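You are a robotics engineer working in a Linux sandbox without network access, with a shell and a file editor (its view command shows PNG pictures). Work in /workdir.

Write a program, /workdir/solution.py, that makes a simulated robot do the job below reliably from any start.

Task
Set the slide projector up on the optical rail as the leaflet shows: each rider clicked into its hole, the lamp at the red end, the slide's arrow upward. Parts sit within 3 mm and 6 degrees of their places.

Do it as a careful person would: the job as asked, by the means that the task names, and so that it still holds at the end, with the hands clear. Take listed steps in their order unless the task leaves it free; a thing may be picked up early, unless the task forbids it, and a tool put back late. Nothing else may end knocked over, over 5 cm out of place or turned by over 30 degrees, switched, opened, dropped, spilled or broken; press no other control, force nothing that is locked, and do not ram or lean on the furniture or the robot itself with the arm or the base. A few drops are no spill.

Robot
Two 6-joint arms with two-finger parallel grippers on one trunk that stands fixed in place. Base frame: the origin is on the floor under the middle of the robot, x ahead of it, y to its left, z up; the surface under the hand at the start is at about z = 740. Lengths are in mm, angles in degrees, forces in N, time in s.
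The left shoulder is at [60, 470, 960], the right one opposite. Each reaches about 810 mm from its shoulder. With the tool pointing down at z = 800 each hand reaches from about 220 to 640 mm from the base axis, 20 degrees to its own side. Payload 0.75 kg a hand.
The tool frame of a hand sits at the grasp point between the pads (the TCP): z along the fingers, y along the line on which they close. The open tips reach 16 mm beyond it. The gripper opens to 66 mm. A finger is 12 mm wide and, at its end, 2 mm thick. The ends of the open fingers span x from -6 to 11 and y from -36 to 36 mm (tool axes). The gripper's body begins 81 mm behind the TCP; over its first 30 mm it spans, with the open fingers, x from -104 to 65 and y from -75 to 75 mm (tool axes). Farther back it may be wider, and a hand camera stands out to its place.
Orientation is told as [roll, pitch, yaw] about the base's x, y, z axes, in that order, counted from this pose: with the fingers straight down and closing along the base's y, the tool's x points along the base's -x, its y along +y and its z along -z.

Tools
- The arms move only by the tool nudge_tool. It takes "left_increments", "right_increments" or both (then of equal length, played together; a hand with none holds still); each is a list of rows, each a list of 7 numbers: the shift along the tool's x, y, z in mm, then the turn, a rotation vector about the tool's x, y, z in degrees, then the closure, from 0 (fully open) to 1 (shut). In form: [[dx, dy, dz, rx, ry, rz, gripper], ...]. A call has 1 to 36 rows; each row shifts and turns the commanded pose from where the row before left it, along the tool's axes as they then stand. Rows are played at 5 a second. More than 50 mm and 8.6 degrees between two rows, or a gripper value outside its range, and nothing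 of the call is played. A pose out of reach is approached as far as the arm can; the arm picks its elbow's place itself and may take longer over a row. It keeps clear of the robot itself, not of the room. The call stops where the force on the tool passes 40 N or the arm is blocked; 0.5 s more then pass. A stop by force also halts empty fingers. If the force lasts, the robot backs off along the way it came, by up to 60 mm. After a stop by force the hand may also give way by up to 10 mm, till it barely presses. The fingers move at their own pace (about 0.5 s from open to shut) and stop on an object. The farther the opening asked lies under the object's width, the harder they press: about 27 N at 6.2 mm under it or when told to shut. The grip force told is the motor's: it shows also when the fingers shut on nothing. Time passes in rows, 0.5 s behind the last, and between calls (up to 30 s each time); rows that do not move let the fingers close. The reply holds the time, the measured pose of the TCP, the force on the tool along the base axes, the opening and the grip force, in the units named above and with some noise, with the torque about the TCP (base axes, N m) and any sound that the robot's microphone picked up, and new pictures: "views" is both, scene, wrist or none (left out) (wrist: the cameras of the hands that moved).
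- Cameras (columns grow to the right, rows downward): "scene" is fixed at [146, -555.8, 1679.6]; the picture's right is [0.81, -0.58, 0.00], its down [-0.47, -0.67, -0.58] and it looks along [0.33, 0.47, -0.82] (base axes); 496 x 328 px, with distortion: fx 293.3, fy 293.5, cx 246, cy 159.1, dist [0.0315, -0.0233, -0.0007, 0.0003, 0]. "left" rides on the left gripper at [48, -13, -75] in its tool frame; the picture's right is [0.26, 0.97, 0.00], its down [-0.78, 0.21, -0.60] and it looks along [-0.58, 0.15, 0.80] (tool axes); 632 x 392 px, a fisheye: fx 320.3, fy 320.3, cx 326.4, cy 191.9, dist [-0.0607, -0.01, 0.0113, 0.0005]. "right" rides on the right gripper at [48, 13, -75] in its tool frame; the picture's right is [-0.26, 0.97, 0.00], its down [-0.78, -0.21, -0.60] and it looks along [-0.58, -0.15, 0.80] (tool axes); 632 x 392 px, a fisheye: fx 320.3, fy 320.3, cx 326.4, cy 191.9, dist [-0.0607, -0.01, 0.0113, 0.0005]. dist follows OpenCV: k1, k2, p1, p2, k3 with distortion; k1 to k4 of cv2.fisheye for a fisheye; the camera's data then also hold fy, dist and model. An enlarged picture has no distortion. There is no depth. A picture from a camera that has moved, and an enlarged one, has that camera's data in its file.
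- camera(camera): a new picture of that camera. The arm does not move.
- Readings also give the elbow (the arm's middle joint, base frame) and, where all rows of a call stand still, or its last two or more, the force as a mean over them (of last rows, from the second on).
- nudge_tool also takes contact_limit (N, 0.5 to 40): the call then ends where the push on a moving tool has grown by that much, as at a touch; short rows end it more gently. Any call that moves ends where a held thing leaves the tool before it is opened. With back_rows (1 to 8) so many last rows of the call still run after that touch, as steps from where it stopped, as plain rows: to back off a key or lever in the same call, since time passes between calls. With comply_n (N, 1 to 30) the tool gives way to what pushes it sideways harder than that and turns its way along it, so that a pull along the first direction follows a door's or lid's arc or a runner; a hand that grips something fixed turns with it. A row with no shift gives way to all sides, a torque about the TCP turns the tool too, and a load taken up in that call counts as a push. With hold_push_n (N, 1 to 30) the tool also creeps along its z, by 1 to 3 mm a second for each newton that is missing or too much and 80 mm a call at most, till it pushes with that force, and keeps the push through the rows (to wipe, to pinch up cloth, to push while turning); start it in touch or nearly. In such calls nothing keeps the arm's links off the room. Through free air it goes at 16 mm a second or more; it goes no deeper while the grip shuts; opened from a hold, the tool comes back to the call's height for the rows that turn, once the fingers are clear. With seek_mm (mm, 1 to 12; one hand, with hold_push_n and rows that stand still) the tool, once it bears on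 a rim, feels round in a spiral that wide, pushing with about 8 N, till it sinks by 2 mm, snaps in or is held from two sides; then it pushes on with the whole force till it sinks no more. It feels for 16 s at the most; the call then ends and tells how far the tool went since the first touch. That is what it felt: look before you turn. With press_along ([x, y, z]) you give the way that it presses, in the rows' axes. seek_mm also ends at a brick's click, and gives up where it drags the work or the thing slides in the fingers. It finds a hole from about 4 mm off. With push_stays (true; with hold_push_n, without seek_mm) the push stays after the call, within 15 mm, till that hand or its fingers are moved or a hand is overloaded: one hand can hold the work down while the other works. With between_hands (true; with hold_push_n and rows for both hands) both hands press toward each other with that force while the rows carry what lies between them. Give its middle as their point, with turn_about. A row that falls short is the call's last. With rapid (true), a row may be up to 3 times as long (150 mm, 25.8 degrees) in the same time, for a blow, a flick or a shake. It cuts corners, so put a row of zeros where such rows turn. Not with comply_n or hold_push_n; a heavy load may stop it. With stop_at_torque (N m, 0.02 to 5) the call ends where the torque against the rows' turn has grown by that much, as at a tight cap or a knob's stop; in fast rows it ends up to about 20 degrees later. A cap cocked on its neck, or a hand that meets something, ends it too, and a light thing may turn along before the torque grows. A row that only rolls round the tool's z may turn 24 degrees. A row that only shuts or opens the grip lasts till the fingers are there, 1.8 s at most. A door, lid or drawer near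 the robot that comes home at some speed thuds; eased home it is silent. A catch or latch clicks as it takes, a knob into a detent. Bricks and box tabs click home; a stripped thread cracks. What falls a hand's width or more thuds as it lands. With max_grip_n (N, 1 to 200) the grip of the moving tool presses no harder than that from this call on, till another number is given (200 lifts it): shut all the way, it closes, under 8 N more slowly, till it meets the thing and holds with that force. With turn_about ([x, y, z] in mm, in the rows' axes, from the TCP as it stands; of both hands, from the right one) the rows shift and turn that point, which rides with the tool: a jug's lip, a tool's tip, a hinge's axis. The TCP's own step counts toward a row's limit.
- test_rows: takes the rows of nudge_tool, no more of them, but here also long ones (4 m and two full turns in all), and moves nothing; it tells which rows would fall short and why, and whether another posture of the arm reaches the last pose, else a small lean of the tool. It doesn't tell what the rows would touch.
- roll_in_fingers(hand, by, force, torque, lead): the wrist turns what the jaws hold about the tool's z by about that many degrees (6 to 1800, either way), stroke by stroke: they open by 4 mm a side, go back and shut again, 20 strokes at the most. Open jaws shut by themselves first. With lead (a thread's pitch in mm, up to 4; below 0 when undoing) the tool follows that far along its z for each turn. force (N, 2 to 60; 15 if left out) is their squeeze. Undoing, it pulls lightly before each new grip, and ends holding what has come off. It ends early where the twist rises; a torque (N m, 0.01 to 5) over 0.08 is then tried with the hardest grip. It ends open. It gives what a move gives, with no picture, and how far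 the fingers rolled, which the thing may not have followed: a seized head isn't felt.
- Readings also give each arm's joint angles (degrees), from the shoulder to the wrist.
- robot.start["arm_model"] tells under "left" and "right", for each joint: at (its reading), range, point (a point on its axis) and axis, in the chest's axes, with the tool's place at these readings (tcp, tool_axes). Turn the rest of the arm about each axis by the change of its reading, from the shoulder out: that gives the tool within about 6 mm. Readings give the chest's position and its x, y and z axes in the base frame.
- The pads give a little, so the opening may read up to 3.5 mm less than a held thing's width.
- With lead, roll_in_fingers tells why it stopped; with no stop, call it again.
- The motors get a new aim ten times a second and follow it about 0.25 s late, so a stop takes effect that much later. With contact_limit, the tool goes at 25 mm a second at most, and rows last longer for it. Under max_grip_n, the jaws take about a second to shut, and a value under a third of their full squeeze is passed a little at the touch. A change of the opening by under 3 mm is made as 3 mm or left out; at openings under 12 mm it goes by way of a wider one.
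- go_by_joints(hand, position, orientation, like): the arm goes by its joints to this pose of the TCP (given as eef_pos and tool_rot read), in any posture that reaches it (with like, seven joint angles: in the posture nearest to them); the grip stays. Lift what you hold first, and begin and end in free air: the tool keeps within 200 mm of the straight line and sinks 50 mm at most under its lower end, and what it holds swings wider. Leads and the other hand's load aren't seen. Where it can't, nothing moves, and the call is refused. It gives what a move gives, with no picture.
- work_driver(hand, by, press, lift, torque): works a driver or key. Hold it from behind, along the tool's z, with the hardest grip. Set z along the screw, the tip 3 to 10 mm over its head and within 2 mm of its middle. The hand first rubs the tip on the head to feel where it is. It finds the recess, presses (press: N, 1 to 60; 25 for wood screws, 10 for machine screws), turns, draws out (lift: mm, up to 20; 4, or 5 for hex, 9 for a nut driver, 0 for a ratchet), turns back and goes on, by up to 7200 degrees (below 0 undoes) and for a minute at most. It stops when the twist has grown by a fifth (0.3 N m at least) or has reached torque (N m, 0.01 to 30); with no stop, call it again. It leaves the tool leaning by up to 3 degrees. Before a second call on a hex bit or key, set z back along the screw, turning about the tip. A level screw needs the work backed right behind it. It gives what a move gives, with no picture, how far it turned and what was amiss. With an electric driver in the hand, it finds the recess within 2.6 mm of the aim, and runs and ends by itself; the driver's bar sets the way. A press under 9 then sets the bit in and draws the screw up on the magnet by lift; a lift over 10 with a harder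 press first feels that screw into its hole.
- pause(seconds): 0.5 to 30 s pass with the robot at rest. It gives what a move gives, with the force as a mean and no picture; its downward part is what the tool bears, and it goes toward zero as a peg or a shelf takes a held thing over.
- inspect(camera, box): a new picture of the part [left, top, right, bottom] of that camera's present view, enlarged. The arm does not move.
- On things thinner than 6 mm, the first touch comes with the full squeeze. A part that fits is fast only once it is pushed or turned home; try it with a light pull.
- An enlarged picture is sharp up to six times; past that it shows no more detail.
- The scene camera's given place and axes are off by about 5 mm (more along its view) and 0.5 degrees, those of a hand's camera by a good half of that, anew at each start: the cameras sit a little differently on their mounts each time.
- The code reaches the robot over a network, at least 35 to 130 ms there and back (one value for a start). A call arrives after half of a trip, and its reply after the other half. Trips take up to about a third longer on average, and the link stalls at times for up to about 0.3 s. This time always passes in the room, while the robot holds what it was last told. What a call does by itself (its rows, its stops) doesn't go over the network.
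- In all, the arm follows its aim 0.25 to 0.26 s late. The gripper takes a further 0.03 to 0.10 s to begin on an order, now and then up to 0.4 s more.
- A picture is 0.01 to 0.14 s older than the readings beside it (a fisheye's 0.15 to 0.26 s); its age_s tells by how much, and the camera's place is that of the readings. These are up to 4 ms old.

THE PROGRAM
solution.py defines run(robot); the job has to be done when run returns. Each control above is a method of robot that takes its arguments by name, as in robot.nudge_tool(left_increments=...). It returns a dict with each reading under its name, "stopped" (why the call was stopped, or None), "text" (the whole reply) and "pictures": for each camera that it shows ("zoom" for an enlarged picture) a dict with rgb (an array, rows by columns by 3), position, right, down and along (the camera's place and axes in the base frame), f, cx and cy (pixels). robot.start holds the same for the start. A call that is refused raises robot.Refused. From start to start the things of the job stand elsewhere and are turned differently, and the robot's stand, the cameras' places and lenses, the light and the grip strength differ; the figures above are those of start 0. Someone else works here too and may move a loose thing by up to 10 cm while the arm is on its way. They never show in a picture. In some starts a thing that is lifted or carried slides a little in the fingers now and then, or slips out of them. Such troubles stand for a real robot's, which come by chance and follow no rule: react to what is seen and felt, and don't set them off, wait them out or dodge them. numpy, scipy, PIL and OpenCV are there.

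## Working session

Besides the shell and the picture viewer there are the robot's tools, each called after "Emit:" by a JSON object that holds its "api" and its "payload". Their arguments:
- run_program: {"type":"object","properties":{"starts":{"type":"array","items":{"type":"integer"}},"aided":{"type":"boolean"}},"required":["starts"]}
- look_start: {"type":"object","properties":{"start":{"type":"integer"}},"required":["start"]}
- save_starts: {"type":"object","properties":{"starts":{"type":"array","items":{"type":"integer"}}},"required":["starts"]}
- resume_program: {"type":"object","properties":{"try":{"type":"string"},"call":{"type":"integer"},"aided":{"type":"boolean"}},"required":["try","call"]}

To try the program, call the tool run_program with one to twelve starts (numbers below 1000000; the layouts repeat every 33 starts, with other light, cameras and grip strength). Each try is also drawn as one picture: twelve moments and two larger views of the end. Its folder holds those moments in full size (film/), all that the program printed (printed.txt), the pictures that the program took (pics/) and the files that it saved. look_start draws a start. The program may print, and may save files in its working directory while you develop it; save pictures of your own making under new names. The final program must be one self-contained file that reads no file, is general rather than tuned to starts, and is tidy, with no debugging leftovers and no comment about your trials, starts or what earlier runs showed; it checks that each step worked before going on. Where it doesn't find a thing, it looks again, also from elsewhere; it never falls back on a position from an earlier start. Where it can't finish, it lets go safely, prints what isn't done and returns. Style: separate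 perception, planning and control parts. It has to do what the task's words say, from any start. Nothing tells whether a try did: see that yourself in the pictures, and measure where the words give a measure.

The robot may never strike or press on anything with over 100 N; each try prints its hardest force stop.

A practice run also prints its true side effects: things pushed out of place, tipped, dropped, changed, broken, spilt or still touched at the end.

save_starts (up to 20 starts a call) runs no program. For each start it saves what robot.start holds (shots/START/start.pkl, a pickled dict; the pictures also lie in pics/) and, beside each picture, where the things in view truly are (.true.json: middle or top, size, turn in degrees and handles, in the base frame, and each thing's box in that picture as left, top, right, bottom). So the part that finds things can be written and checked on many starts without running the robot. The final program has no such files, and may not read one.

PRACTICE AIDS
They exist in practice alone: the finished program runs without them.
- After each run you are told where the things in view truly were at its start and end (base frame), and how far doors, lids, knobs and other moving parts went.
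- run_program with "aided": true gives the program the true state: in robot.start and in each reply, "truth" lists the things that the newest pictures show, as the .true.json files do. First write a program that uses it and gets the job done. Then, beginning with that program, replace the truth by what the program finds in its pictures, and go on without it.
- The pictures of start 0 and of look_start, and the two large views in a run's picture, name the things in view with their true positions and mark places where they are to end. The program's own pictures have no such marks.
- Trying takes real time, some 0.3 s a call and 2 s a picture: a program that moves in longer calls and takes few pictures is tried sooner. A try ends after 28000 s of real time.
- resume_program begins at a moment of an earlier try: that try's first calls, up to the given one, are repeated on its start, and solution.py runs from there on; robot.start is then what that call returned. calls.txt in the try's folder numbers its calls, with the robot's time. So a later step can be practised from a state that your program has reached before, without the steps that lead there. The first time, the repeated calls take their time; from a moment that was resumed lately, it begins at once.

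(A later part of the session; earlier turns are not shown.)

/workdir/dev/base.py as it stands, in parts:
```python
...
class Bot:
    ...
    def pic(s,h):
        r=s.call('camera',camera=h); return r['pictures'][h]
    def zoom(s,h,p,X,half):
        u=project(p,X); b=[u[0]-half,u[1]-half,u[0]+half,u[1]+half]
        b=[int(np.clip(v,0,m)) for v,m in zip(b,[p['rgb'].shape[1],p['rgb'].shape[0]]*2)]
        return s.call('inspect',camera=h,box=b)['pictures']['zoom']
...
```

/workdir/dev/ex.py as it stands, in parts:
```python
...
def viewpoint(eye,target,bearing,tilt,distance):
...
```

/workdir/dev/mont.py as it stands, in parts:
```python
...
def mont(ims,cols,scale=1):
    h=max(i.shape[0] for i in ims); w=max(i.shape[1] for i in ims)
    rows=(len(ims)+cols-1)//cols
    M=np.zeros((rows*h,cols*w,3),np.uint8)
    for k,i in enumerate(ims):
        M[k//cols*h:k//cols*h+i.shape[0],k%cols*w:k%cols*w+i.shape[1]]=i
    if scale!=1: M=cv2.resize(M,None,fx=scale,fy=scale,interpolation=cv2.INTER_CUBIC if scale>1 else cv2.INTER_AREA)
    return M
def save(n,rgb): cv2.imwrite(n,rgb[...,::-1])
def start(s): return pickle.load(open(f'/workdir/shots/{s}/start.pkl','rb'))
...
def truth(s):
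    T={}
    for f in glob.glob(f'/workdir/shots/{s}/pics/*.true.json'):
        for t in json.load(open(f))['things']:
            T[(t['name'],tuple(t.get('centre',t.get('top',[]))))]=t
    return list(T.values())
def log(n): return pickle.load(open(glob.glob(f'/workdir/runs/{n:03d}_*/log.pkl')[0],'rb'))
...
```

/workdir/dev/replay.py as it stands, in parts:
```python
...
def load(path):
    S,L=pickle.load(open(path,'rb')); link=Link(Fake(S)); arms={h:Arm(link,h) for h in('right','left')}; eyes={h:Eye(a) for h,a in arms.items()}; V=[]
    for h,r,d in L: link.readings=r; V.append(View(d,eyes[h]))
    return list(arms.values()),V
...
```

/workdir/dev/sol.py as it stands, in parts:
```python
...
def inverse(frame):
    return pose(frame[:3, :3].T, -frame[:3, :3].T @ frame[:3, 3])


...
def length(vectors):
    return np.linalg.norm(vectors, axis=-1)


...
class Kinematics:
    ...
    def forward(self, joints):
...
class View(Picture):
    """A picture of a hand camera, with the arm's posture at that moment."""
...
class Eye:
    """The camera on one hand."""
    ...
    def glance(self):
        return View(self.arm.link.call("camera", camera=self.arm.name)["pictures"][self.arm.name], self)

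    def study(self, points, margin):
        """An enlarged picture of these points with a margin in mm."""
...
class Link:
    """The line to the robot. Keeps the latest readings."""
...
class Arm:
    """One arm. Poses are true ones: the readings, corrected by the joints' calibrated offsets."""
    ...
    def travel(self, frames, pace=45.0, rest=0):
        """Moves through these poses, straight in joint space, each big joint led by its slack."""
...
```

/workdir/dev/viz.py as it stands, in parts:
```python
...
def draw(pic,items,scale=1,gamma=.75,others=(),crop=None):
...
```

View /workdir/start0/pics/000_scene.png

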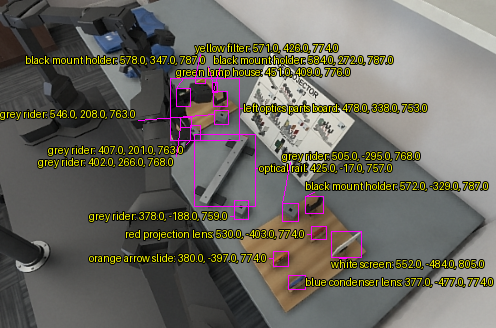

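```bash
cd /workdir && ls shots/0 shots/0/pics runs/020_start2 runs/020_start2/pics | head -60; python3 -c "
import json
t=json.load(open('shots/0/pics/000_scene.true.json'))
print(type(t)); 
for x in (t if isinstance(t,list) else t.get('things',t)): print(x)
" | cut -c1-330
```

```text
runs/020_start2:
calls.txt
film
film.png
log.pkl
pics
printed.txt
solution.py

runs/020_start2/pics:
000_left.json
000_left.png
000_right.json
000_right.png
000_scene.json
000_scene.png
003_right.json
003_right.png
006_right.json
006_right.png
008_right.json
008_right.png
011_right.json
011_right.png
013_right.json
013_right.png
016_right.json
016_right.png
018_left.json
018_left.png
021_left.json
021_left.png
023_left.json
023_left.png
026_left.json
026_left.png
028_left.json
028_left.png
031_left.json
031_left.png
033_left.json
033_left.png

shots/0:
pics
start.pkl

shots/0/pics:
000_left.json
000_left.png
000_left.true.json
000_right.json
000_right.png
000_right.true.json
000_scene.json
000_scene.png
000_scene.true.json
<class 'dict'>
{'name': 'optical rail', 'centre': [425.0, -17.0, 757.0], 'size': [329.0, 120.0, 34.0], 'yaw': -151.0, 'tilt': 0, 'foot_top_z': [740.0, 774.0], 'box': [194, 134, 255, 206]}
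{'name': 'green lamp house', 'centre': [451.0, 409.0, 776.0], 'size': [54.0, 60.0, 92.0], 'yaw': 137.0, 'tilt': 90, 'foot_top_z': [749.0, 803.0], 'box': [176, 88, 190, 106]}
{'name': 'black mount holder', 'centre': [584.0, 272.0, 787.0], 'size': [14.0, 60.0, 76.0], 'yaw': -85.0, 'tilt': 0, 'foot_top_z': [749.0, 825.0], 'box': [213, 91, 227, 106]}
{'name': 'black mount holder', 'centre': [578.0, 347.0, 787.0], 'size': [14.0, 60.0, 76.0], 'yaw': -85.0, 'tilt': 0, 'foot_top_z': [749.0, 825.0], 'box': [212, 82, 217, 92]}
{'name': 'black mount holder', 'centre': [572.0, -329.0, 787.0], 'size': [14.0, 60.0, 76.0], 'yaw': -92.0, 'tilt': 0, 'foot_top_z': [749.0, 825.0], 'box': [305, 196, 323, 213]}
{'name': 'white screen', 'centre': [552.0, -484.0, 805.0], 'size': [12.0, 90.0, 112.0], 'yaw': -92.0, 'tilt': 0, 'foot_top_z': [749.0, 861.0], 'box': [331, 231, 361, 257]}
{'name': 'yellow filter', 'centre': [571.0, 426.0, 774.0], 'size': [6.0, 50.0, 50.0], 'yaw': -85.0, 'tilt': 0, 'foot_top_z': [749.0, 799.0], 'box': [195, 78, 205, 83]}
{'name': 'blue condenser lens', 'centre': [377.0, -477.0, 774.0], 'size': [6.0, 50.0, 50.0], 'yaw': -92.0, 'tilt': 0, 'foot_top_z': [749.0, 799.0], 'box': [288, 275, 305, 289]}
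{'name': 'orange arrow slide', 'centre': [380.0, -397.0, 774.0], 'size': [6.0, 50.0, 50.0], 'yaw': -92.0, 'tilt': 0, 'foot_top_z': [749.0, 799.0], 'box': [273, 251, 288, 266]}
{'name': 'red projection lens', 'centre': [530.0, -403.0, 774.0], 'size': [6.0, 50.0, 50.0], 'yaw': -92.0, 'tilt': 0, 'foot_top_z': [749.0, 799.0], 'box': [311, 226, 326, 239]}
{'name': 'grey rider', 'centre': [407.0, 201.0, 763.0], 'size': [32.0, 44.0, 38.0], 'yaw': -172.0, 'tilt': 14, 'foot_top_z': [740.0, 787.0], 'box': [190, 125, 200, 140]}
{'name': 'grey rider', 'centre': [546.0, 208.0, 763.0], 'size': [32.0, 44.0, 38.0], 'yaw': 41.0, 'tilt': 14, 'foot_top_z': [740.0, 787.0], 'box': [214, 110, 228, 124]}
{'name': 'grey rider', 'centre': [402.0, 266.0, 768.0], 'size': [32.0, 44.0, 38.0], 'yaw': -153.0, 'tilt': 0, 'foot_top_z': [749.0, 787.0], 'box': [180, 117, 191, 127]}
{'name': 'grey rider', 'centre': [378.0, -188.0, 759.0], 'size': [32.0, 44.0, 38.0], 'yaw': -62.0, 'tilt': 0, 'foot_top_z': [740.0, 778.0], 'box': [234, 200, 248, 219]}
{'name': 'grey rider', 'centre': [505.0, -295.0, 768.0], 'size': [32.0, 44.0, 38.0], 'yaw': -161.0, 'tilt': 0, 'foot_top_z': [749.0, 787.0], 'box': [282, 203, 298, 221]}
{'name': 'left optics parts board', 'centre': [478.0, 338.0, 753.0], 'size': [250.0, 320.0, 27.0], 'yaw': -85.0, 'tilt': 0, 'foot_top_z': [740.0, 767.0], 'box': [170, 78, 239, 140]}
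```

```bash
cd /workdir/dev && python3 -c "
from mont import *
for s in range(33):
    T=truth(s); g=lambda n:[t for t in T if n in t['name']]
    f=lambda t:'%d,%d/%d%s'%(t['centre'][0],t['centre'][1],t['yaw'],('t%d'%t['tilt'] if t['tilt'] else ''))
    print(s,'R',*map(f,g('rail')),'L',*map(f,g('lamp')),'B',*map(f,g('board')),'S',*map(f,g('screen')),'F',*map(f,g('filter')),len(T))
"; cat /workdir/runs/020_start2/printed.txt | cut -c1-250 | head -30
```

```text
0 R 425,-17/-151 L 451,409/137t90 B 478,338/-85 S 552,-484/-92 F 571,426/-85 16
1 R 422,2/164 L 309,575/0t90 B 438,341/-90 453,-325/-90 S 539,-404/-90 F 538,421/-90 16
2 R 486,-27/82 L 445,555/70t90 B 503,292/-90 520,-379/-92 S 602,-462/-92 F 603,372/-90 16
3 R 476,-41/-86 L 742,441/46t90 B 446,291/-93 S 538,-432/-90 F 550,365/-93 16
4 R 428,-72/12 L 536,461/-13t90 B 453,292/-90 S 563,-477/-93 F 553,372/-90 16
5 R 425,4/-91 L 357,420/-90t90 B 448,386/-97 S 538,-382/-90 F 557,453/-97 16
6 R 551,-36/-100 L 474,403/-150 B 483,295/-93 S 580,-446/-92 F 586,371/-93 16
7 R 504,-81/-69 L 396,420/90t83 B 474,263/-90 S 588,-482/-90 F 574,343/-90 16
8 R 478,-2/162 L 342,522/88t90 B 493,315/-93 S 588,-432/-90 F 597,389/-93 16
9 R 465,-39/-88 L 307,558/132t90 B 453,292/-90 S 538,-432/-90 F 553,372/-90 16
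10 R 573,23/-92 L 541,466/77t90 B 553,342/-90 S 638,-382/-90 F 653,422/-90 16
11 R 480,-29/-92 L 392,431/90t85 B 453,292/-90 S 535,-473/-93 F 553,372/-90 16
12 R 440,-11/-178 L 525,178/-81t85 B 499,337/-81 S 550,-469/-94 F 585,432/-81 16
13 R 433,-127/141 L 334,321/-114 B 427,219/-88 S 557,-576/-91 F 525,302/-88 16
14 R 416,-43/139 L 507,575/113t90 B 448,303/-89 S 538,-432/-90 F 547,384/-89 16
15 R 534,7/-171 L 508,472/-82 B 540,386/-93 S 674,-418/-92 F 644,460/-93 16
16 R 500,25/-91 L 571,503/180t90 B 503,342/-90 S 587,-427/-88 F 603,422/-90 16
17 R 428,-33/-89 L 335,391/-84t90 B 455,340/-91 S 532,-433/-90 F 556,418/-91 16
18 R 427,-57/146 L 436,543/79t90 B 439,279/-92 S 541,-467/-91 F 541,356/-92 16
19 R 413,-39/84 L 440,553/-42t90 B 453,292/-90 S 538,-432/-90 F 553,372/-90 16
20 R 500,14/-80 L 636,526/56t90 B 489,350/-86 S 625,-411/-83 F 582,437/-86 16
21 R 525,11/13 L 573,248/-68t90 B 542,369/-90 S 670,-425/-93 F 642,449/-90 16
22 R 455,-21/-95 L 632,567/77t90 B 453,292/-90 S 556,-466/-89 F 553,372/-90 16
23 R 539,40/-132 L 768,321/-161t90 B 545,354/-93 S 638,-382/-90 F 650,428/-93 16
24 R 537,11/-84 L 427,460/-111 B 493,361/-92 S 588,-382/-90 F 596,437/-92 16
25 R 471,64/160 L 360,487/88t77 B 493,331/-92 S 588,-382/-90 F 595,407/-92 16
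26 R 487,4/51 L 475,458/81t90 B 487,327/-93 S 588,-382/-90 F 591,402/-93 16
27 R 472,7/-92 L 577,510/42t79 B 503,342/-90 S 577,-428/-91 F 603,422/-90 16
28 R 470,-30/-96 L 476,545/113t90 B 426,285/-91 S 526,-438/-93 F 527,364/-91 16
29 R 474,-94/173 L 467,286/79t90 B 496,226/-93 S 588,-482/-90 F 600,300/-93 16
30 R 428,67/1 L 545,643/-121t90 B 446,327/-88 S 565,-417/-92 F 543,411/-88 16
31 R 516,11/180 L 410,495/164t90 B 553,292/-90 S 638,-432/-90 F 653,372/-90 16
32 R 496,-35/-93 L 352,536/118t90 B 503,292/-90 S 581,-443/-88 F 603,372/-90 16
```

```bash
cd /workdir && df -h . | tail -1 && du -sh runs && cd dev && python3 -c "
from mont import *
import numpy as np
P=np.array([[*start(s)['left_eef_pos'],*start(s)['right_eef_pos']] for s in range(33)]); print(P.min(0),P.max(0),(P[:,1]-P[:,4]).min())
"; ls /workdir/runs/019_start5/pics | head -20; python3 -c "
import cv2,glob
for f in glob.glob('/workdir/runs/013_start3/pics/*zoom.png')[:2]: print(cv2.imread(f).shape)"
cat > /workdir/solution.py <<'E'
import sys; sys.path.insert(0,'/workdir/dev')
from ex import *
def run(robot):
    link=Link(robot); arms=[Arm(link,'left'),Arm(link,'right')]; L=[]; tag=['']
    TR=robot.start['truth']; rng=np.random.default_rng(1)
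    call=link.call
    def logged(tool,**k):
        r=call(tool,**k)
        if tool in('camera','inspect'):
            d=dict(list(r['pictures'].values())[0]); d['rgb']=cv2.imencode('.png',np.asarray(d['rgb']))[1]
            L.append((k['camera'],{a:b for a,b in link.readings.items() if a.startswith(('left','right'))},d,tag[0]))
        return r
    link.call=logged
    X=np.array([t for t in TR if 'rail' in t['name']][0]['centre'])
    P=lambda a,az,t:a.links.forward([az,-5,92,0,93-t,0])
    eyes=[Eye(a) for a in arms]
    for a in arms: a.travel([P(a,10,-15)])
    for a,eye in zip(arms,eyes):
        tag[0]='lookout'
        for az,t in ((10,-15),(10,15),(30,15),(30,-15),(50,0),(50,20)): a.travel([P(a,az,t)],rest=1); eye.glance()
        tag[0]='rail'
        for b,t in ((60,30),(0,10),(-60,30)): a.travel([viewpoint(eye,X,b,t,300)],rest=1); eye.glance()
        for t in sorted(TR,key=lambda t:abs(t['centre'][1])):
            if 'rail' in t['name'] or 'board' in t['name'] or t['centre'][1]*a.side<0: continue
            c=np.array(t['centre'])+np.r_[rng.normal(0,6,2),0]; tag[0]=(t,c)
            for b in (-25,25):
                a.travel([viewpoint(eye,c,b,15,270)],rest=1); eye.study(c,length(t['size'])/2+30)
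        a.travel([P(a,10,-15)])
    pickle.dump((robot.start,L),open('log.pkl','wb'))
E
```

```text
/dev/vda        252G  1.9G   80G   3% /
457M	runs
[ 296.4  123.8  985.5  274.8 -146.8  961.5] [ 480.1  422.3 1086.8  351.8  -17.8 1086.1] 228.7
000_left.json
000_left.png
000_right.json
000_right.png
000_scene.json
000_scene.png
(632, 632, 3)
(632, 632, 3)
```

Emit:
{"api": "run_program", "payload": {"starts": [34,35,36,45,46,50,56,58,63], "aided": true}}

```text
start 34: the program ran to its end; ended at 130 s after 96 calls; force stops 0; side effects: none; picture: runs/021_start34/film.png
truly, at the start (base frame, mm): optical rail middle [422.0, 2.0, 757.0], turned 164.0 degrees; green lamp house middle [309.0, 575.0, 768.0], turned 0.0 degrees; black mount holder middle [538.0, 267.0, 787.0], turned -90.0 degrees; black mount holder middle [538.0, 342.0, 787.0], turned -90.0 degrees; black mount holder middle [553.0, -249.0, 787.0], turned -90.0 degrees; white screen middle [539.0, -404.0, 805.0], turned -90.0 degrees; yellow filter middle [538.0, 422.0, 774.0], turned -90.0 degrees; blue condenser lens middle [364.0, -405.0, 774.0], turned -90.0 degrees; orange arrow slide middle [363.0, -325.0, 774.0], turned -90.0 degrees; red projection lens middle [513.0, -324.0, 774.0], turned -90.0 degrees; grey rider middle [280.0, 189.0, 759.0], turned 12.0 degrees; grey rider middle [483.0, 223.0, 768.0], turned -115.0 degrees; grey rider middle [371.0, 280.0, 768.0], turned -113.0 degrees; grey rider middle [277.0, -139.0, 759.0], turned -159.0 degrees; grey rider middle [402.0, -173.0, 759.0], turned 64.0 degrees; left optics parts board middle [438.0, 341.0, 753.0], turned -90.0 degrees
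truly, at the end (base frame, mm): optical rail middle [422.0, 2.0, 757.0], turned 164.0 degrees; green lamp house middle [309.0, 575.0, 768.0], turned 0.0 degrees; black mount holder middle [538.0, 267.0, 787.0], turned -90.0 degrees; black mount holder middle [538.0, 342.0, 787.0], turned -90.0 degrees; black mount holder middle [553.0, -249.0, 787.0], turned -90.0 degrees; white screen middle [539.0, -404.0, 805.0], turned -90.0 degrees; yellow filter middle [538.0, 422.0, 774.0], turned -90.0 degrees; blue condenser lens middle [364.0, -405.0, 774.0], turned -90.0 degrees; orange arrow slide middle [363.0, -325.0, 774.0], turned -90.0 degrees; red projection lens middle [513.0, -324.0, 774.0], turned -90.0 degrees; grey rider middle [280.0, 189.0, 759.0], turned 12.0 degrees; grey rider middle [483.0, 223.0, 768.0], turned -115.0 degrees; grey rider middle [371.0, 280.0, 768.0], turned -113.0 degrees; grey rider middle [277.0, -139.0, 759.0], turned -159.0 degrees; grey rider middle [402.0, -173.0, 759.0], turned 64.0 degrees; left optics parts board middle [438.0, 341.0, 753.0], turned -90.0 degrees

start 35: the program ran to its end; ended at 128 s after 96 calls; force stops 0; side effects: none; picture: runs/021_start35/film.png
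truly, at the start (base frame, mm): optical rail middle [486.0, -28.0, 757.0], turned 82.0 degrees; green lamp house middle [446.0, 555.0, 767.0], turned 70.0 degrees; black mount holder middle [603.0, 217.0, 787.0], turned -90.0 degrees; black mount holder middle [603.0, 292.0, 787.0], turned -90.0 degrees; black mount holder middle [622.0, -308.0, 787.0], turned -92.0 degrees; white screen middle [602.0, -462.0, 805.0], turned -92.0 degrees; yellow filter middle [603.0, 372.0, 774.0], turned -90.0 degrees; blue condenser lens middle [427.0, -456.0, 774.0], turned -92.0 degrees; orange arrow slide middle [430.0, -376.0, 774.0], turned -92.0 degrees; red projection lens middle [580.0, -382.0, 774.0], turned -92.0 degrees; grey rider middle [344.0, 193.0, 768.0], turned -25.0 degrees; grey rider middle [443.0, 299.0, 768.0], turned 176.0 degrees; grey rider middle [319.0, 357.0, 763.0], turned 99.0 degrees; grey rider middle [346.0, -297.0, 763.0], turned 40.0 degrees; grey rider middle [454.0, -253.0, 765.0], turned 176.0 degrees; left optics parts board middle [503.0, 292.0, 753.0], turned -90.0 degrees
truly, at the end (base frame, mm): optical rail middle [486.0, -28.0, 757.0], turned 82.0 degrees; green lamp house middle [446.0, 555.0, 767.0], turned 70.0 degrees; black mount holder middle [603.0, 217.0, 787.0], turned -90.0 degrees; black mount holder middle [603.0, 292.0, 787.0], turned -90.0 degrees; black mount holder middle [622.0, -308.0, 787.0], turned -92.0 degrees; white screen middle [602.0, -462.0, 805.0], turned -92.0 degrees; yellow filter middle [603.0, 372.0, 774.0], turned -90.0 degrees; blue condenser lens middle [427.0, -456.0, 774.0], turned -92.0 degrees; orange arrow slide middle [430.0, -376.0, 774.0], turned -92.0 degrees; red projection lens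 middle [580.0, -382.0, 774.0], turned -92.0 degrees; grey rider middle [344.0, 193.0, 768.0], turned -25.0 degrees; grey rider middle [443.0, 299.0, 768.0], turned 176.0 degrees; grey rider middle [319.0, 357.0, 763.0], turned 99.0 degrees; grey rider middle [346.0, -297.0, 763.0], turned 40.0 degrees; grey rider middle [454.0, -253.0, 765.0], turned 176.0 degrees; right optics parts board middle [520.0, -380.0, 753.0], turned -92.0 degrees

start 36: the program ran to its end; ended at 124 s after 96 calls; force stops 0; side effects: none; picture: runs/021_start36/film.png
truly, at the start (base frame, mm): optical rail middle [476.0, -41.0, 757.0], turned -86.0 degrees; green lamp house middle [742.0, 440.0, 767.0], turned 46.0 degrees; black mount holder middle [542.0, 210.0, 787.0], turned -93.0 degrees; black mount holder middle [546.0, 285.0, 787.0], turned -93.0 degrees; black mount holder middle [553.0, -277.0, 787.0], turned -90.0 degrees; white screen middle [538.0, -432.0, 805.0], turned -90.0 degrees; yellow filter middle [550.0, 365.0, 774.0], turned -93.0 degrees; blue condenser lens middle [363.0, -432.0, 774.0], turned -90.0 degrees; orange arrow slide middle [363.0, -352.0, 774.0], turned -90.0 degrees; red projection lens middle [513.0, -352.0, 774.0], turned -90.0 degrees; grey rider middle [268.0, 149.0, 756.0], turned 51.0 degrees; grey rider middle [397.0, 232.0, 768.0], turned -61.0 degrees; grey rider middle [325.0, 307.0, 768.0], turned -116.0 degrees; grey rider middle [326.0, -154.0, 759.0], turned -156.0 degrees; grey rider middle [461.0, -300.0, 768.0], turned 51.0 degrees; left optics parts board middle [446.0, 290.0, 753.0], turned -93.0 degrees
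truly, at the end (base frame, mm): optical rail middle [476.0, -41.0, 757.0], turned -86.0 degrees; green lamp house middle [742.0, 440.0, 767.0], turned 46.0 degrees; black mount holder middle [542.0, 210.0, 787.0], turned -93.0 degrees; black mount holder middle [546.0, 285.0, 787.0], turned -93.0 degrees; black mount holder middle [553.0, -277.0, 787.0], turned -90.0 degrees; white screen middle [538.0, -432.0, 805.0], turned -90.0 degrees; yellow filter middle [550.0, 365.0, 774.0], turned -93.0 degrees; blue condenser lens middle [363.0, -432.0, 774.0], turned -90.0 degrees; orange arrow slide middle [363.0, -352.0, 774.0], turned -90.0 degrees; red projection lens middle [513.0, -352.0, 774.0], turned -90.0 degrees; grey rider middle [268.0, 149.0, 756.0], turned 51.0 degrees; grey rider middle [397.0, 232.0, 768.0], turned -61.0 degrees; grey rider middle [325.0, 307.0, 768.0], turned -116.0 degrees; grey rider middle [326.0, -154.0, 759.0], turned -156.0 degrees; grey rider middle [461.0, -300.0, 768.0], turned 51.0 degrees; right optics parts board middle [453.0, -352.0, 753.0], turned -90.0 degrees

start 45: the program ran to its end; ended at 120 s after 96 calls; force stops 0; side effects: none; picture: runs/021_start45/film.png
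truly, at the start (base frame, mm): optical rail middle [440.0, -11.0, 757.0], turned -178.0 degrees; green lamp house middle [525.0, 178.0, 771.0], turned -81.0 degrees; black mount holder middle [609.0, 279.0, 787.0], turned -81.0 degrees; black mount holder middle [598.0, 353.0, 787.0], turned -81.0 degrees; black mount holder middle [575.0, -315.0, 787.0], turned -94.0 degrees; white screen middle [550.0, -469.0, 805.0], turned -94.0 degrees; yellow filter middle [585.0, 432.0, 774.0], turned -81.0 degrees; blue condenser lens middle [376.0, -458.0, 774.0], turned -94.0 degrees; orange arrow slide middle [381.0, -378.0, 774.0], turned -94.0 degrees; grey rider middle [370.0, 94.0, 759.0], turned 73.0 degrees; grey rider middle [514.0, 251.0, 768.0], turned -102.0 degrees; grey rider middle [383.0, 304.0, 768.0], turned -81.0 degrees; grey rider middle [316.0, -149.0, 759.0], turned -95.0 degrees; grey rider middle [403.0, -191.0, 759.0], turned 89.0 degrees; left optics parts board middle [499.0, 337.0, 753.0], turned -81.0 degrees; optics leaflet middle [718.0, -30.0, 873.0], turned -90.0 degrees
truly, at the end (base frame, mm): optical rail middle [440.0, -11.0, 757.0], turned -178.0 degrees; green lamp house middle [525.0, 178.0, 771.0], turned -81.0 degrees; black mount holder middle [609.0, 279.0, 787.0], turned -81.0 degrees; black mount holder middle [598.0, 353.0, 787.0], turned -81.0 degrees; black mount holder middle [575.0, -315.0, 787.0], turned -94.0 degrees; white screen middle [550.0, -469.0, 805.0], turned -94.0 degrees; yellow filter middle [585.0, 432.0, 774.0], turned -81.0 degrees; blue condenser lens middle [376.0, -458.0, 774.0], turned -94.0 degrees; orange arrow slide middle [381.0, -378.0, 774.0], turned -94.0 degrees; red projection lens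 middle [530.0, -387.0, 774.0], turned -94.0 degrees; grey rider middle [370.0, 94.0, 759.0], turned 73.0 degrees; grey rider middle [514.0, 251.0, 768.0], turned -102.0 degrees; grey rider middle [383.0, 304.0, 768.0], turned -81.0 degrees; grey rider middle [316.0, -149.0, 759.0], turned -95.0 degrees; grey rider middle [403.0, -191.0, 759.0], turned 89.0 degrees; right optics parts board middle [471.0, -384.0, 753.0], turned -94.0 degrees

start 46: the program ran to its end; ended at 122 s after 96 calls; force stops 0; side effects: none; picture: runs/021_start46/film.png
truly, at the start (base frame, mm): optical rail middle [433.0, -127.0, 757.0], turned 141.0 degrees; green lamp house middle [334.0, 321.0, 795.0], turned -114.0 degrees; black mount holder middle [529.0, 147.0, 787.0], turned -88.0 degrees; black mount holder middle [527.0, 222.0, 787.0], turned -88.0 degrees; black mount holder middle [576.0, -421.0, 787.0], turned -91.0 degrees; white screen middle [558.0, -576.0, 805.0], turned -91.0 degrees; yellow filter middle [525.0, 302.0, 774.0], turned -88.0 degrees; blue condenser lens middle [383.0, -572.0, 774.0], turned -91.0 degrees; orange arrow slide middle [384.0, -492.0, 774.0], turned -91.0 degrees; red projection lens middle [534.0, -495.0, 774.0], turned -91.0 degrees; grey rider middle [306.0, 99.0, 765.0], turned -179.0 degrees; grey rider middle [432.0, 101.0, 765.0], turned 3.0 degrees; grey rider middle [352.0, 223.0, 768.0], turned -126.0 degrees; grey rider middle [341.0, -358.0, 763.0], turned 8.0 degrees; grey rider middle [452.0, -374.0, 768.0], turned -124.0 degrees; left optics parts board middle [427.0, 219.0, 753.0], turned -88.0 degrees
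truly, at the end (base frame, mm): optical rail middle [433.0, -127.0, 757.0], turned 141.0 degrees; green lamp house middle [334.0, 321.0, 795.0], turned -114.0 degrees; black mount holder middle [529.0, 147.0, 787.0], turned -88.0 degrees; black mount holder middle [527.0, 222.0, 787.0], turned -88.0 degrees; black mount holder middle [576.0, -421.0, 787.0], turned -91.0 degrees; white screen middle [558.0, -576.0, 805.0], turned -91.0 degrees; yellow filter middle [525.0, 302.0, 774.0], turned -88.0 degrees; blue condenser lens middle [383.0, -572.0, 774.0], turned -91.0 degrees; orange arrow slide middle [384.0, -492.0, 774.0], turned -91.0 degrees; red projection lens middle [534.0, -495.0, 774.0], turned -91.0 degrees; grey rider middle [306.0, 99.0, 765.0], turned -179.0 degrees; grey rider middle [432.0, 101.0, 765.0], turned 3.0 degrees; grey rider middle [352.0, 223.0, 768.0], turned -126.0 degrees; grey rider middle [341.0, -358.0, 763.0], turned 8.0 degrees; grey rider middle [452.0, -374.0, 768.0], turned -124.0 degrees; right optics parts board middle [474.0, -494.0, 753.0], turned -91.0 degrees

start 50: the program ran to its end; ended at 125 s after 96 calls; force stops 0; side effects: none; picture: runs/021_start50/film.png
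truly, at the start (base frame, mm): optical rail middle [428.0, -33.0, 757.0], turned -89.0 degrees; green lamp house middle [335.0, 391.0, 776.0], turned -84.0 degrees; black mount holder middle [553.0, 263.0, 787.0], turned -91.0 degrees; black mount holder middle [555.0, 338.0, 787.0], turned -91.0 degrees; black mount holder middle [546.0, -278.0, 787.0], turned -90.0 degrees; white screen middle [532.0, -433.0, 805.0], turned -90.0 degrees; yellow filter middle [556.0, 418.0, 774.0], turned -91.0 degrees; blue condenser lens middle [357.0, -434.0, 774.0], turned -90.0 degrees; orange arrow slide middle [357.0, -354.0, 774.0], turned -90.0 degrees; red projection lens middle [507.0, -353.0, 774.0], turned -90.0 degrees; grey rider middle [300.0, 202.0, 763.0], turned -55.0 degrees; grey rider middle [381.0, 177.0, 756.0], turned -114.0 degrees; grey rider middle [356.0, 304.0, 768.0], turned 166.0 degrees; grey rider middle [328.0, -145.0, 759.0], turned 17.0 degrees; grey rider middle [456.0, -283.0, 768.0], turned -24.0 degrees; left optics parts board middle [455.0, 340.0, 753.0], turned -91.0 degrees
truly, at the end (base frame, mm): optical rail middle [428.0, -33.0, 757.0], turned -89.0 degrees; green lamp house middle [335.0, 391.0, 776.0], turned -84.0 degrees; black mount holder middle [553.0, 263.0, 787.0], turned -91.0 degrees; black mount holder middle [555.0, 338.0, 787.0], turned -91.0 degrees; black mount holder middle [546.0, -278.0, 787.0], turned -90.0 degrees; white screen middle [532.0, -433.0, 805.0], turned -90.0 degrees; yellow filter middle [556.0, 418.0, 774.0], turned -91.0 degrees; blue condenser lens middle [357.0, -434.0, 774.0], turned -90.0 degrees; orange arrow slide middle [357.0, -354.0, 774.0], turned -90.0 degrees; red projection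 lens middle [507.0, -353.0, 774.0], turned -90.0 degrees; grey rider middle [300.0, 202.0, 763.0], turned -55.0 degrees; grey rider middle [381.0, 177.0, 756.0], turned -114.0 degrees; grey rider middle [356.0, 304.0, 768.0], turned 166.0 degrees; grey rider middle [328.0, -145.0, 759.0], turned 17.0 degrees; grey rider middle [456.0, -283.0, 768.0], turned -24.0 degrees; right optics parts board middle [447.0, -353.0, 753.0], turned -90.0 degrees

start 56: the program ran to its end; ended at 122 s after 96 calls; force stops 0; side effects: none; picture: runs/021_start56/film.png
truly, at the start (base frame, mm): optical rail middle [539.0, 40.0, 757.0], turned -132.0 degrees; green lamp house middle [768.0, 321.0, 767.0], turned -161.0 degrees; black mount holder middle [640.0, 273.0, 787.0], turned -93.0 degrees; black mount holder middle [645.0, 348.0, 787.0], turned -93.0 degrees; black mount holder middle [653.0, -227.0, 787.0], turned -90.0 degrees; white screen middle [638.0, -382.0, 805.0], turned -90.0 degrees; yellow filter middle [650.0, 428.0, 774.0], turned -93.0 degrees; blue condenser lens middle [463.0, -382.0, 774.0], turned -90.0 degrees; orange arrow slide middle [463.0, -302.0, 774.0], turned -90.0 degrees; red projection lens middle [613.0, -302.0, 774.0], turned -90.0 degrees; grey rider middle [364.0, 346.0, 759.0], turned -6.0 degrees; grey rider middle [475.0, 277.0, 768.0], turned 61.0 degrees; grey rider middle [390.0, 439.0, 765.0], turned 112.0 degrees; grey rider middle [435.0, -156.0, 763.0], turned -108.0 degrees; grey rider middle [565.0, -219.0, 768.0], turned 39.0 degrees; right optics parts board middle [553.0, -302.0, 753.0], turned -90.0 degrees
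truly, at the end (base frame, mm): optical rail middle [539.0, 40.0, 757.0], turned -132.0 degrees; green lamp house middle [768.0, 321.0, 767.0], turned -161.0 degrees; black mount holder middle [640.0, 273.0, 787.0], turned -93.0 degrees; black mount holder middle [645.0, 348.0, 787.0], turned -93.0 degrees; black mount holder middle [653.0, -227.0, 787.0], turned -90.0 degrees; white screen middle [638.0, -382.0, 805.0], turned -90.0 degrees; yellow filter middle [650.0, 428.0, 774.0], turned -93.0 degrees; blue condenser lens middle [463.0, -382.0, 774.0], turned -90.0 degrees; orange arrow slide middle [463.0, -302.0, 774.0], turned -90.0 degrees; red projection lens middle [613.0, -302.0, 774.0], turned -90.0 degrees; grey rider middle [364.0, 346.0, 759.0], turned -6.0 degrees; grey rider middle [475.0, 277.0, 768.0], turned 61.0 degrees; grey rider middle [390.0, 439.0, 765.0], turned 112.0 degrees; grey rider middle [435.0, -156.0, 763.0], turned -108.0 degrees; grey rider middle [565.0, -219.0, 768.0], turned 39.0 degrees; left optics parts board middle [545.0, 354.0, 753.0], turned -93.0 degrees

start 58: the program ran to its end; ended at 125 s after 96 calls; force stops 0; side effects: none; picture: runs/021_start58/film.png
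truly, at the start (base frame, mm): optical rail middle [471.0, 64.0, 757.0], turned 160.0 degrees; green lamp house middle [360.0, 487.0, 770.0], turned 88.0 degrees; black mount holder middle [590.0, 253.0, 787.0], turned -92.0 degrees; black mount holder middle [592.0, 328.0, 787.0], turned -92.0 degrees; black mount holder middle [603.0, -227.0, 787.0], turned -90.0 degrees; white screen middle [588.0, -382.0, 805.0], turned -90.0 degrees; yellow filter middle [595.0, 408.0, 774.0], turned -92.0 degrees; blue condenser lens middle [413.0, -382.0, 774.0], turned -90.0 degrees; orange arrow slide middle [413.0, -302.0, 774.0], turned -90.0 degrees; red projection lens middle [563.0, -302.0, 774.0], turned -90.0 degrees; grey rider middle [389.0, 228.0, 768.0], turned 56.0 degrees; grey rider middle [510.0, 271.0, 768.0], turned 141.0 degrees; grey rider middle [329.0, 393.0, 763.0], turned -108.0 degrees; grey rider middle [369.0, -147.0, 759.0], turned 65.0 degrees; grey rider middle [480.0, -231.0, 768.0], turned 19.0 degrees; left optics parts board middle [492.0, 331.0, 753.0], turned -92.0 degrees
truly, at the end (base frame, mm): optical rail middle [471.0, 64.0, 757.0], turned 160.0 degrees; green lamp house middle [360.0, 487.0, 770.0], turned 88.0 degrees; black mount holder middle [590.0, 253.0, 787.0], turned -92.0 degrees; black mount holder middle [592.0, 328.0, 787.0], turned -92.0 degrees; black mount holder middle [603.0, -227.0, 787.0], turned -90.0 degrees; white screen middle [588.0, -382.0, 805.0], turned -90.0 degrees; yellow filter middle [595.0, 408.0, 774.0], turned -92.0 degrees; blue condenser lens middle [413.0, -382.0, 774.0], turned -90.0 degrees; orange arrow slide middle [413.0, -302.0, 774.0], turned -90.0 degrees; red projection lens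 middle [563.0, -302.0, 774.0], turned -90.0 degrees; grey rider middle [389.0, 228.0, 768.0], turned 56.0 degrees; grey rider middle [510.0, 271.0, 768.0], turned 141.0 degrees; grey rider middle [329.0, 393.0, 763.0], turned -108.0 degrees; grey rider middle [369.0, -147.0, 759.0], turned 65.0 degrees; grey rider middle [480.0, -231.0, 768.0], turned 19.0 degrees; left optics parts board middle [492.0, 331.0, 753.0], turned -92.0 degrees

start 63: the program ran to its end; ended at 127 s after 96 calls; force stops 0; side effects: none; picture: runs/021_start63/film.png
truly, at the start (base frame, mm): optical rail middle [428.0, 67.0, 757.0], turned 1.0 degrees; green lamp house middle [545.0, 643.0, 767.0], turned -121.0 degrees; black mount holder middle [548.0, 256.0, 787.0], turned -88.0 degrees; black mount holder middle [546.0, 331.0, 787.0], turned -88.0 degrees; black mount holder middle [585.0, -263.0, 787.0], turned -92.0 degrees; white screen middle [565.0, -417.0, 805.0], turned -92.0 degrees; yellow filter middle [543.0, 411.0, 774.0], turned -88.0 degrees; blue condenser lens middle [390.0, -412.0, 774.0], turned -92.0 degrees; orange arrow slide middle [393.0, -332.0, 774.0], turned -92.0 degrees; red projection lens middle [543.0, -337.0, 774.0], turned -92.0 degrees; grey rider middle [347.0, 173.0, 763.0], turned -121.0 degrees; grey rider middle [469.0, 175.0, 759.0], turned 158.0 degrees; grey rider middle [326.0, 307.0, 768.0], turned -88.0 degrees; grey rider middle [333.0, -134.0, 759.0], turned -34.0 degrees; grey rider middle [506.0, -279.0, 768.0], turned -3.0 degrees; left optics parts board middle [446.0, 327.0, 753.0], turned -88.0 degrees
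truly, at the end (base frame, mm): optical rail middle [428.0, 67.0, 757.0], turned 1.0 degrees; green lamp house middle [545.0, 643.0, 767.0], turned -121.0 degrees; black mount holder middle [548.0, 256.0, 787.0], turned -88.0 degrees; black mount holder middle [546.0, 331.0, 787.0], turned -88.0 degrees; black mount holder middle [585.0, -263.0, 787.0], turned -92.0 degrees; white screen middle [565.0, -417.0, 805.0], turned -92.0 degrees; yellow filter middle [543.0, 411.0, 774.0], turned -88.0 degrees; blue condenser lens middle [390.0, -412.0, 774.0], turned -92.0 degrees; orange arrow slide middle [393.0, -332.0, 774.0], turned -92.0 degrees; red projection lens middle [543.0, -337.0, 774.0], turned -92.0 degrees; grey rider middle [347.0, 173.0, 763.0], turned -121.0 degrees; grey rider middle [469.0, 175.0, 759.0], turned 158.0 degrees; grey rider middle [326.0, 307.0, 768.0], turned -88.0 degrees; grey rider middle [333.0, -134.0, 759.0], turned -34.0 degrees; grey rider middle [506.0, -279.0, 768.0], turned -3.0 degrees; left optics parts board middle [446.0, 327.0, 753.0], turned -88.0 degrees
```

```bash
cd /workdir/dev
cat > replay.py <<'E'
from viz import *
import types,time
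class Fake:
    Refused=KeyError
    def __init__(s,S): s.start=S
STARTS=[34,35,36,45,46,50,56,58,63]
def load(path,keep=lambda tag:True):
    if isinstance(path,int): path=f'/workdir/runs/021_start{path}/log.pkl'
    S,L=pickle.load(open(path,'rb')); link=Link(Fake(S)); arms={h:Arm(link,h) for h in('left','right')}; eyes={h:Eye(a) for h,a in arms.items()}; V=[]
    for h,r,d,tag in L:
        if not keep(tag): continue
        link.readings=r; d['rgb']=cv2.imdecode(d['rgb'],1); V.append(View(d,eyes[h])); V[-1].tag=tag
    return list(arms.values()),V
def dr(v,items,**k): B=inverse(v.camera); return np.ascontiguousarray(draw(v,[(s,B@T) for s,T in items],**k)[::-1,::-1])
E
python3 -c "
from replay import *
ims=[]
for s in STARTS:
    a,V=load(s,lambda t:not isinstance(t,str))
    for n in ['lamp','filter','blue','slide','red','screen','holder','rider']:
        v=[v for v in V if n in v.tag[0]['name']]
        ims.append(cv2.resize(v[0].rgb[::-1,::-1][80:-80,80:-80],(190,190),interpolation=cv2.INTER_AREA) if v else np.zeros((190,190,3),np.uint8))
save('../tmp/a.png',mont(ims,8))
a,V=load(63,lambda t:isinstance(t,str))
save('../tmp/b.png',mont([v.rgb[::-1,::-1] for v in V],3,.7))
"
```

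```text
(no output)
```

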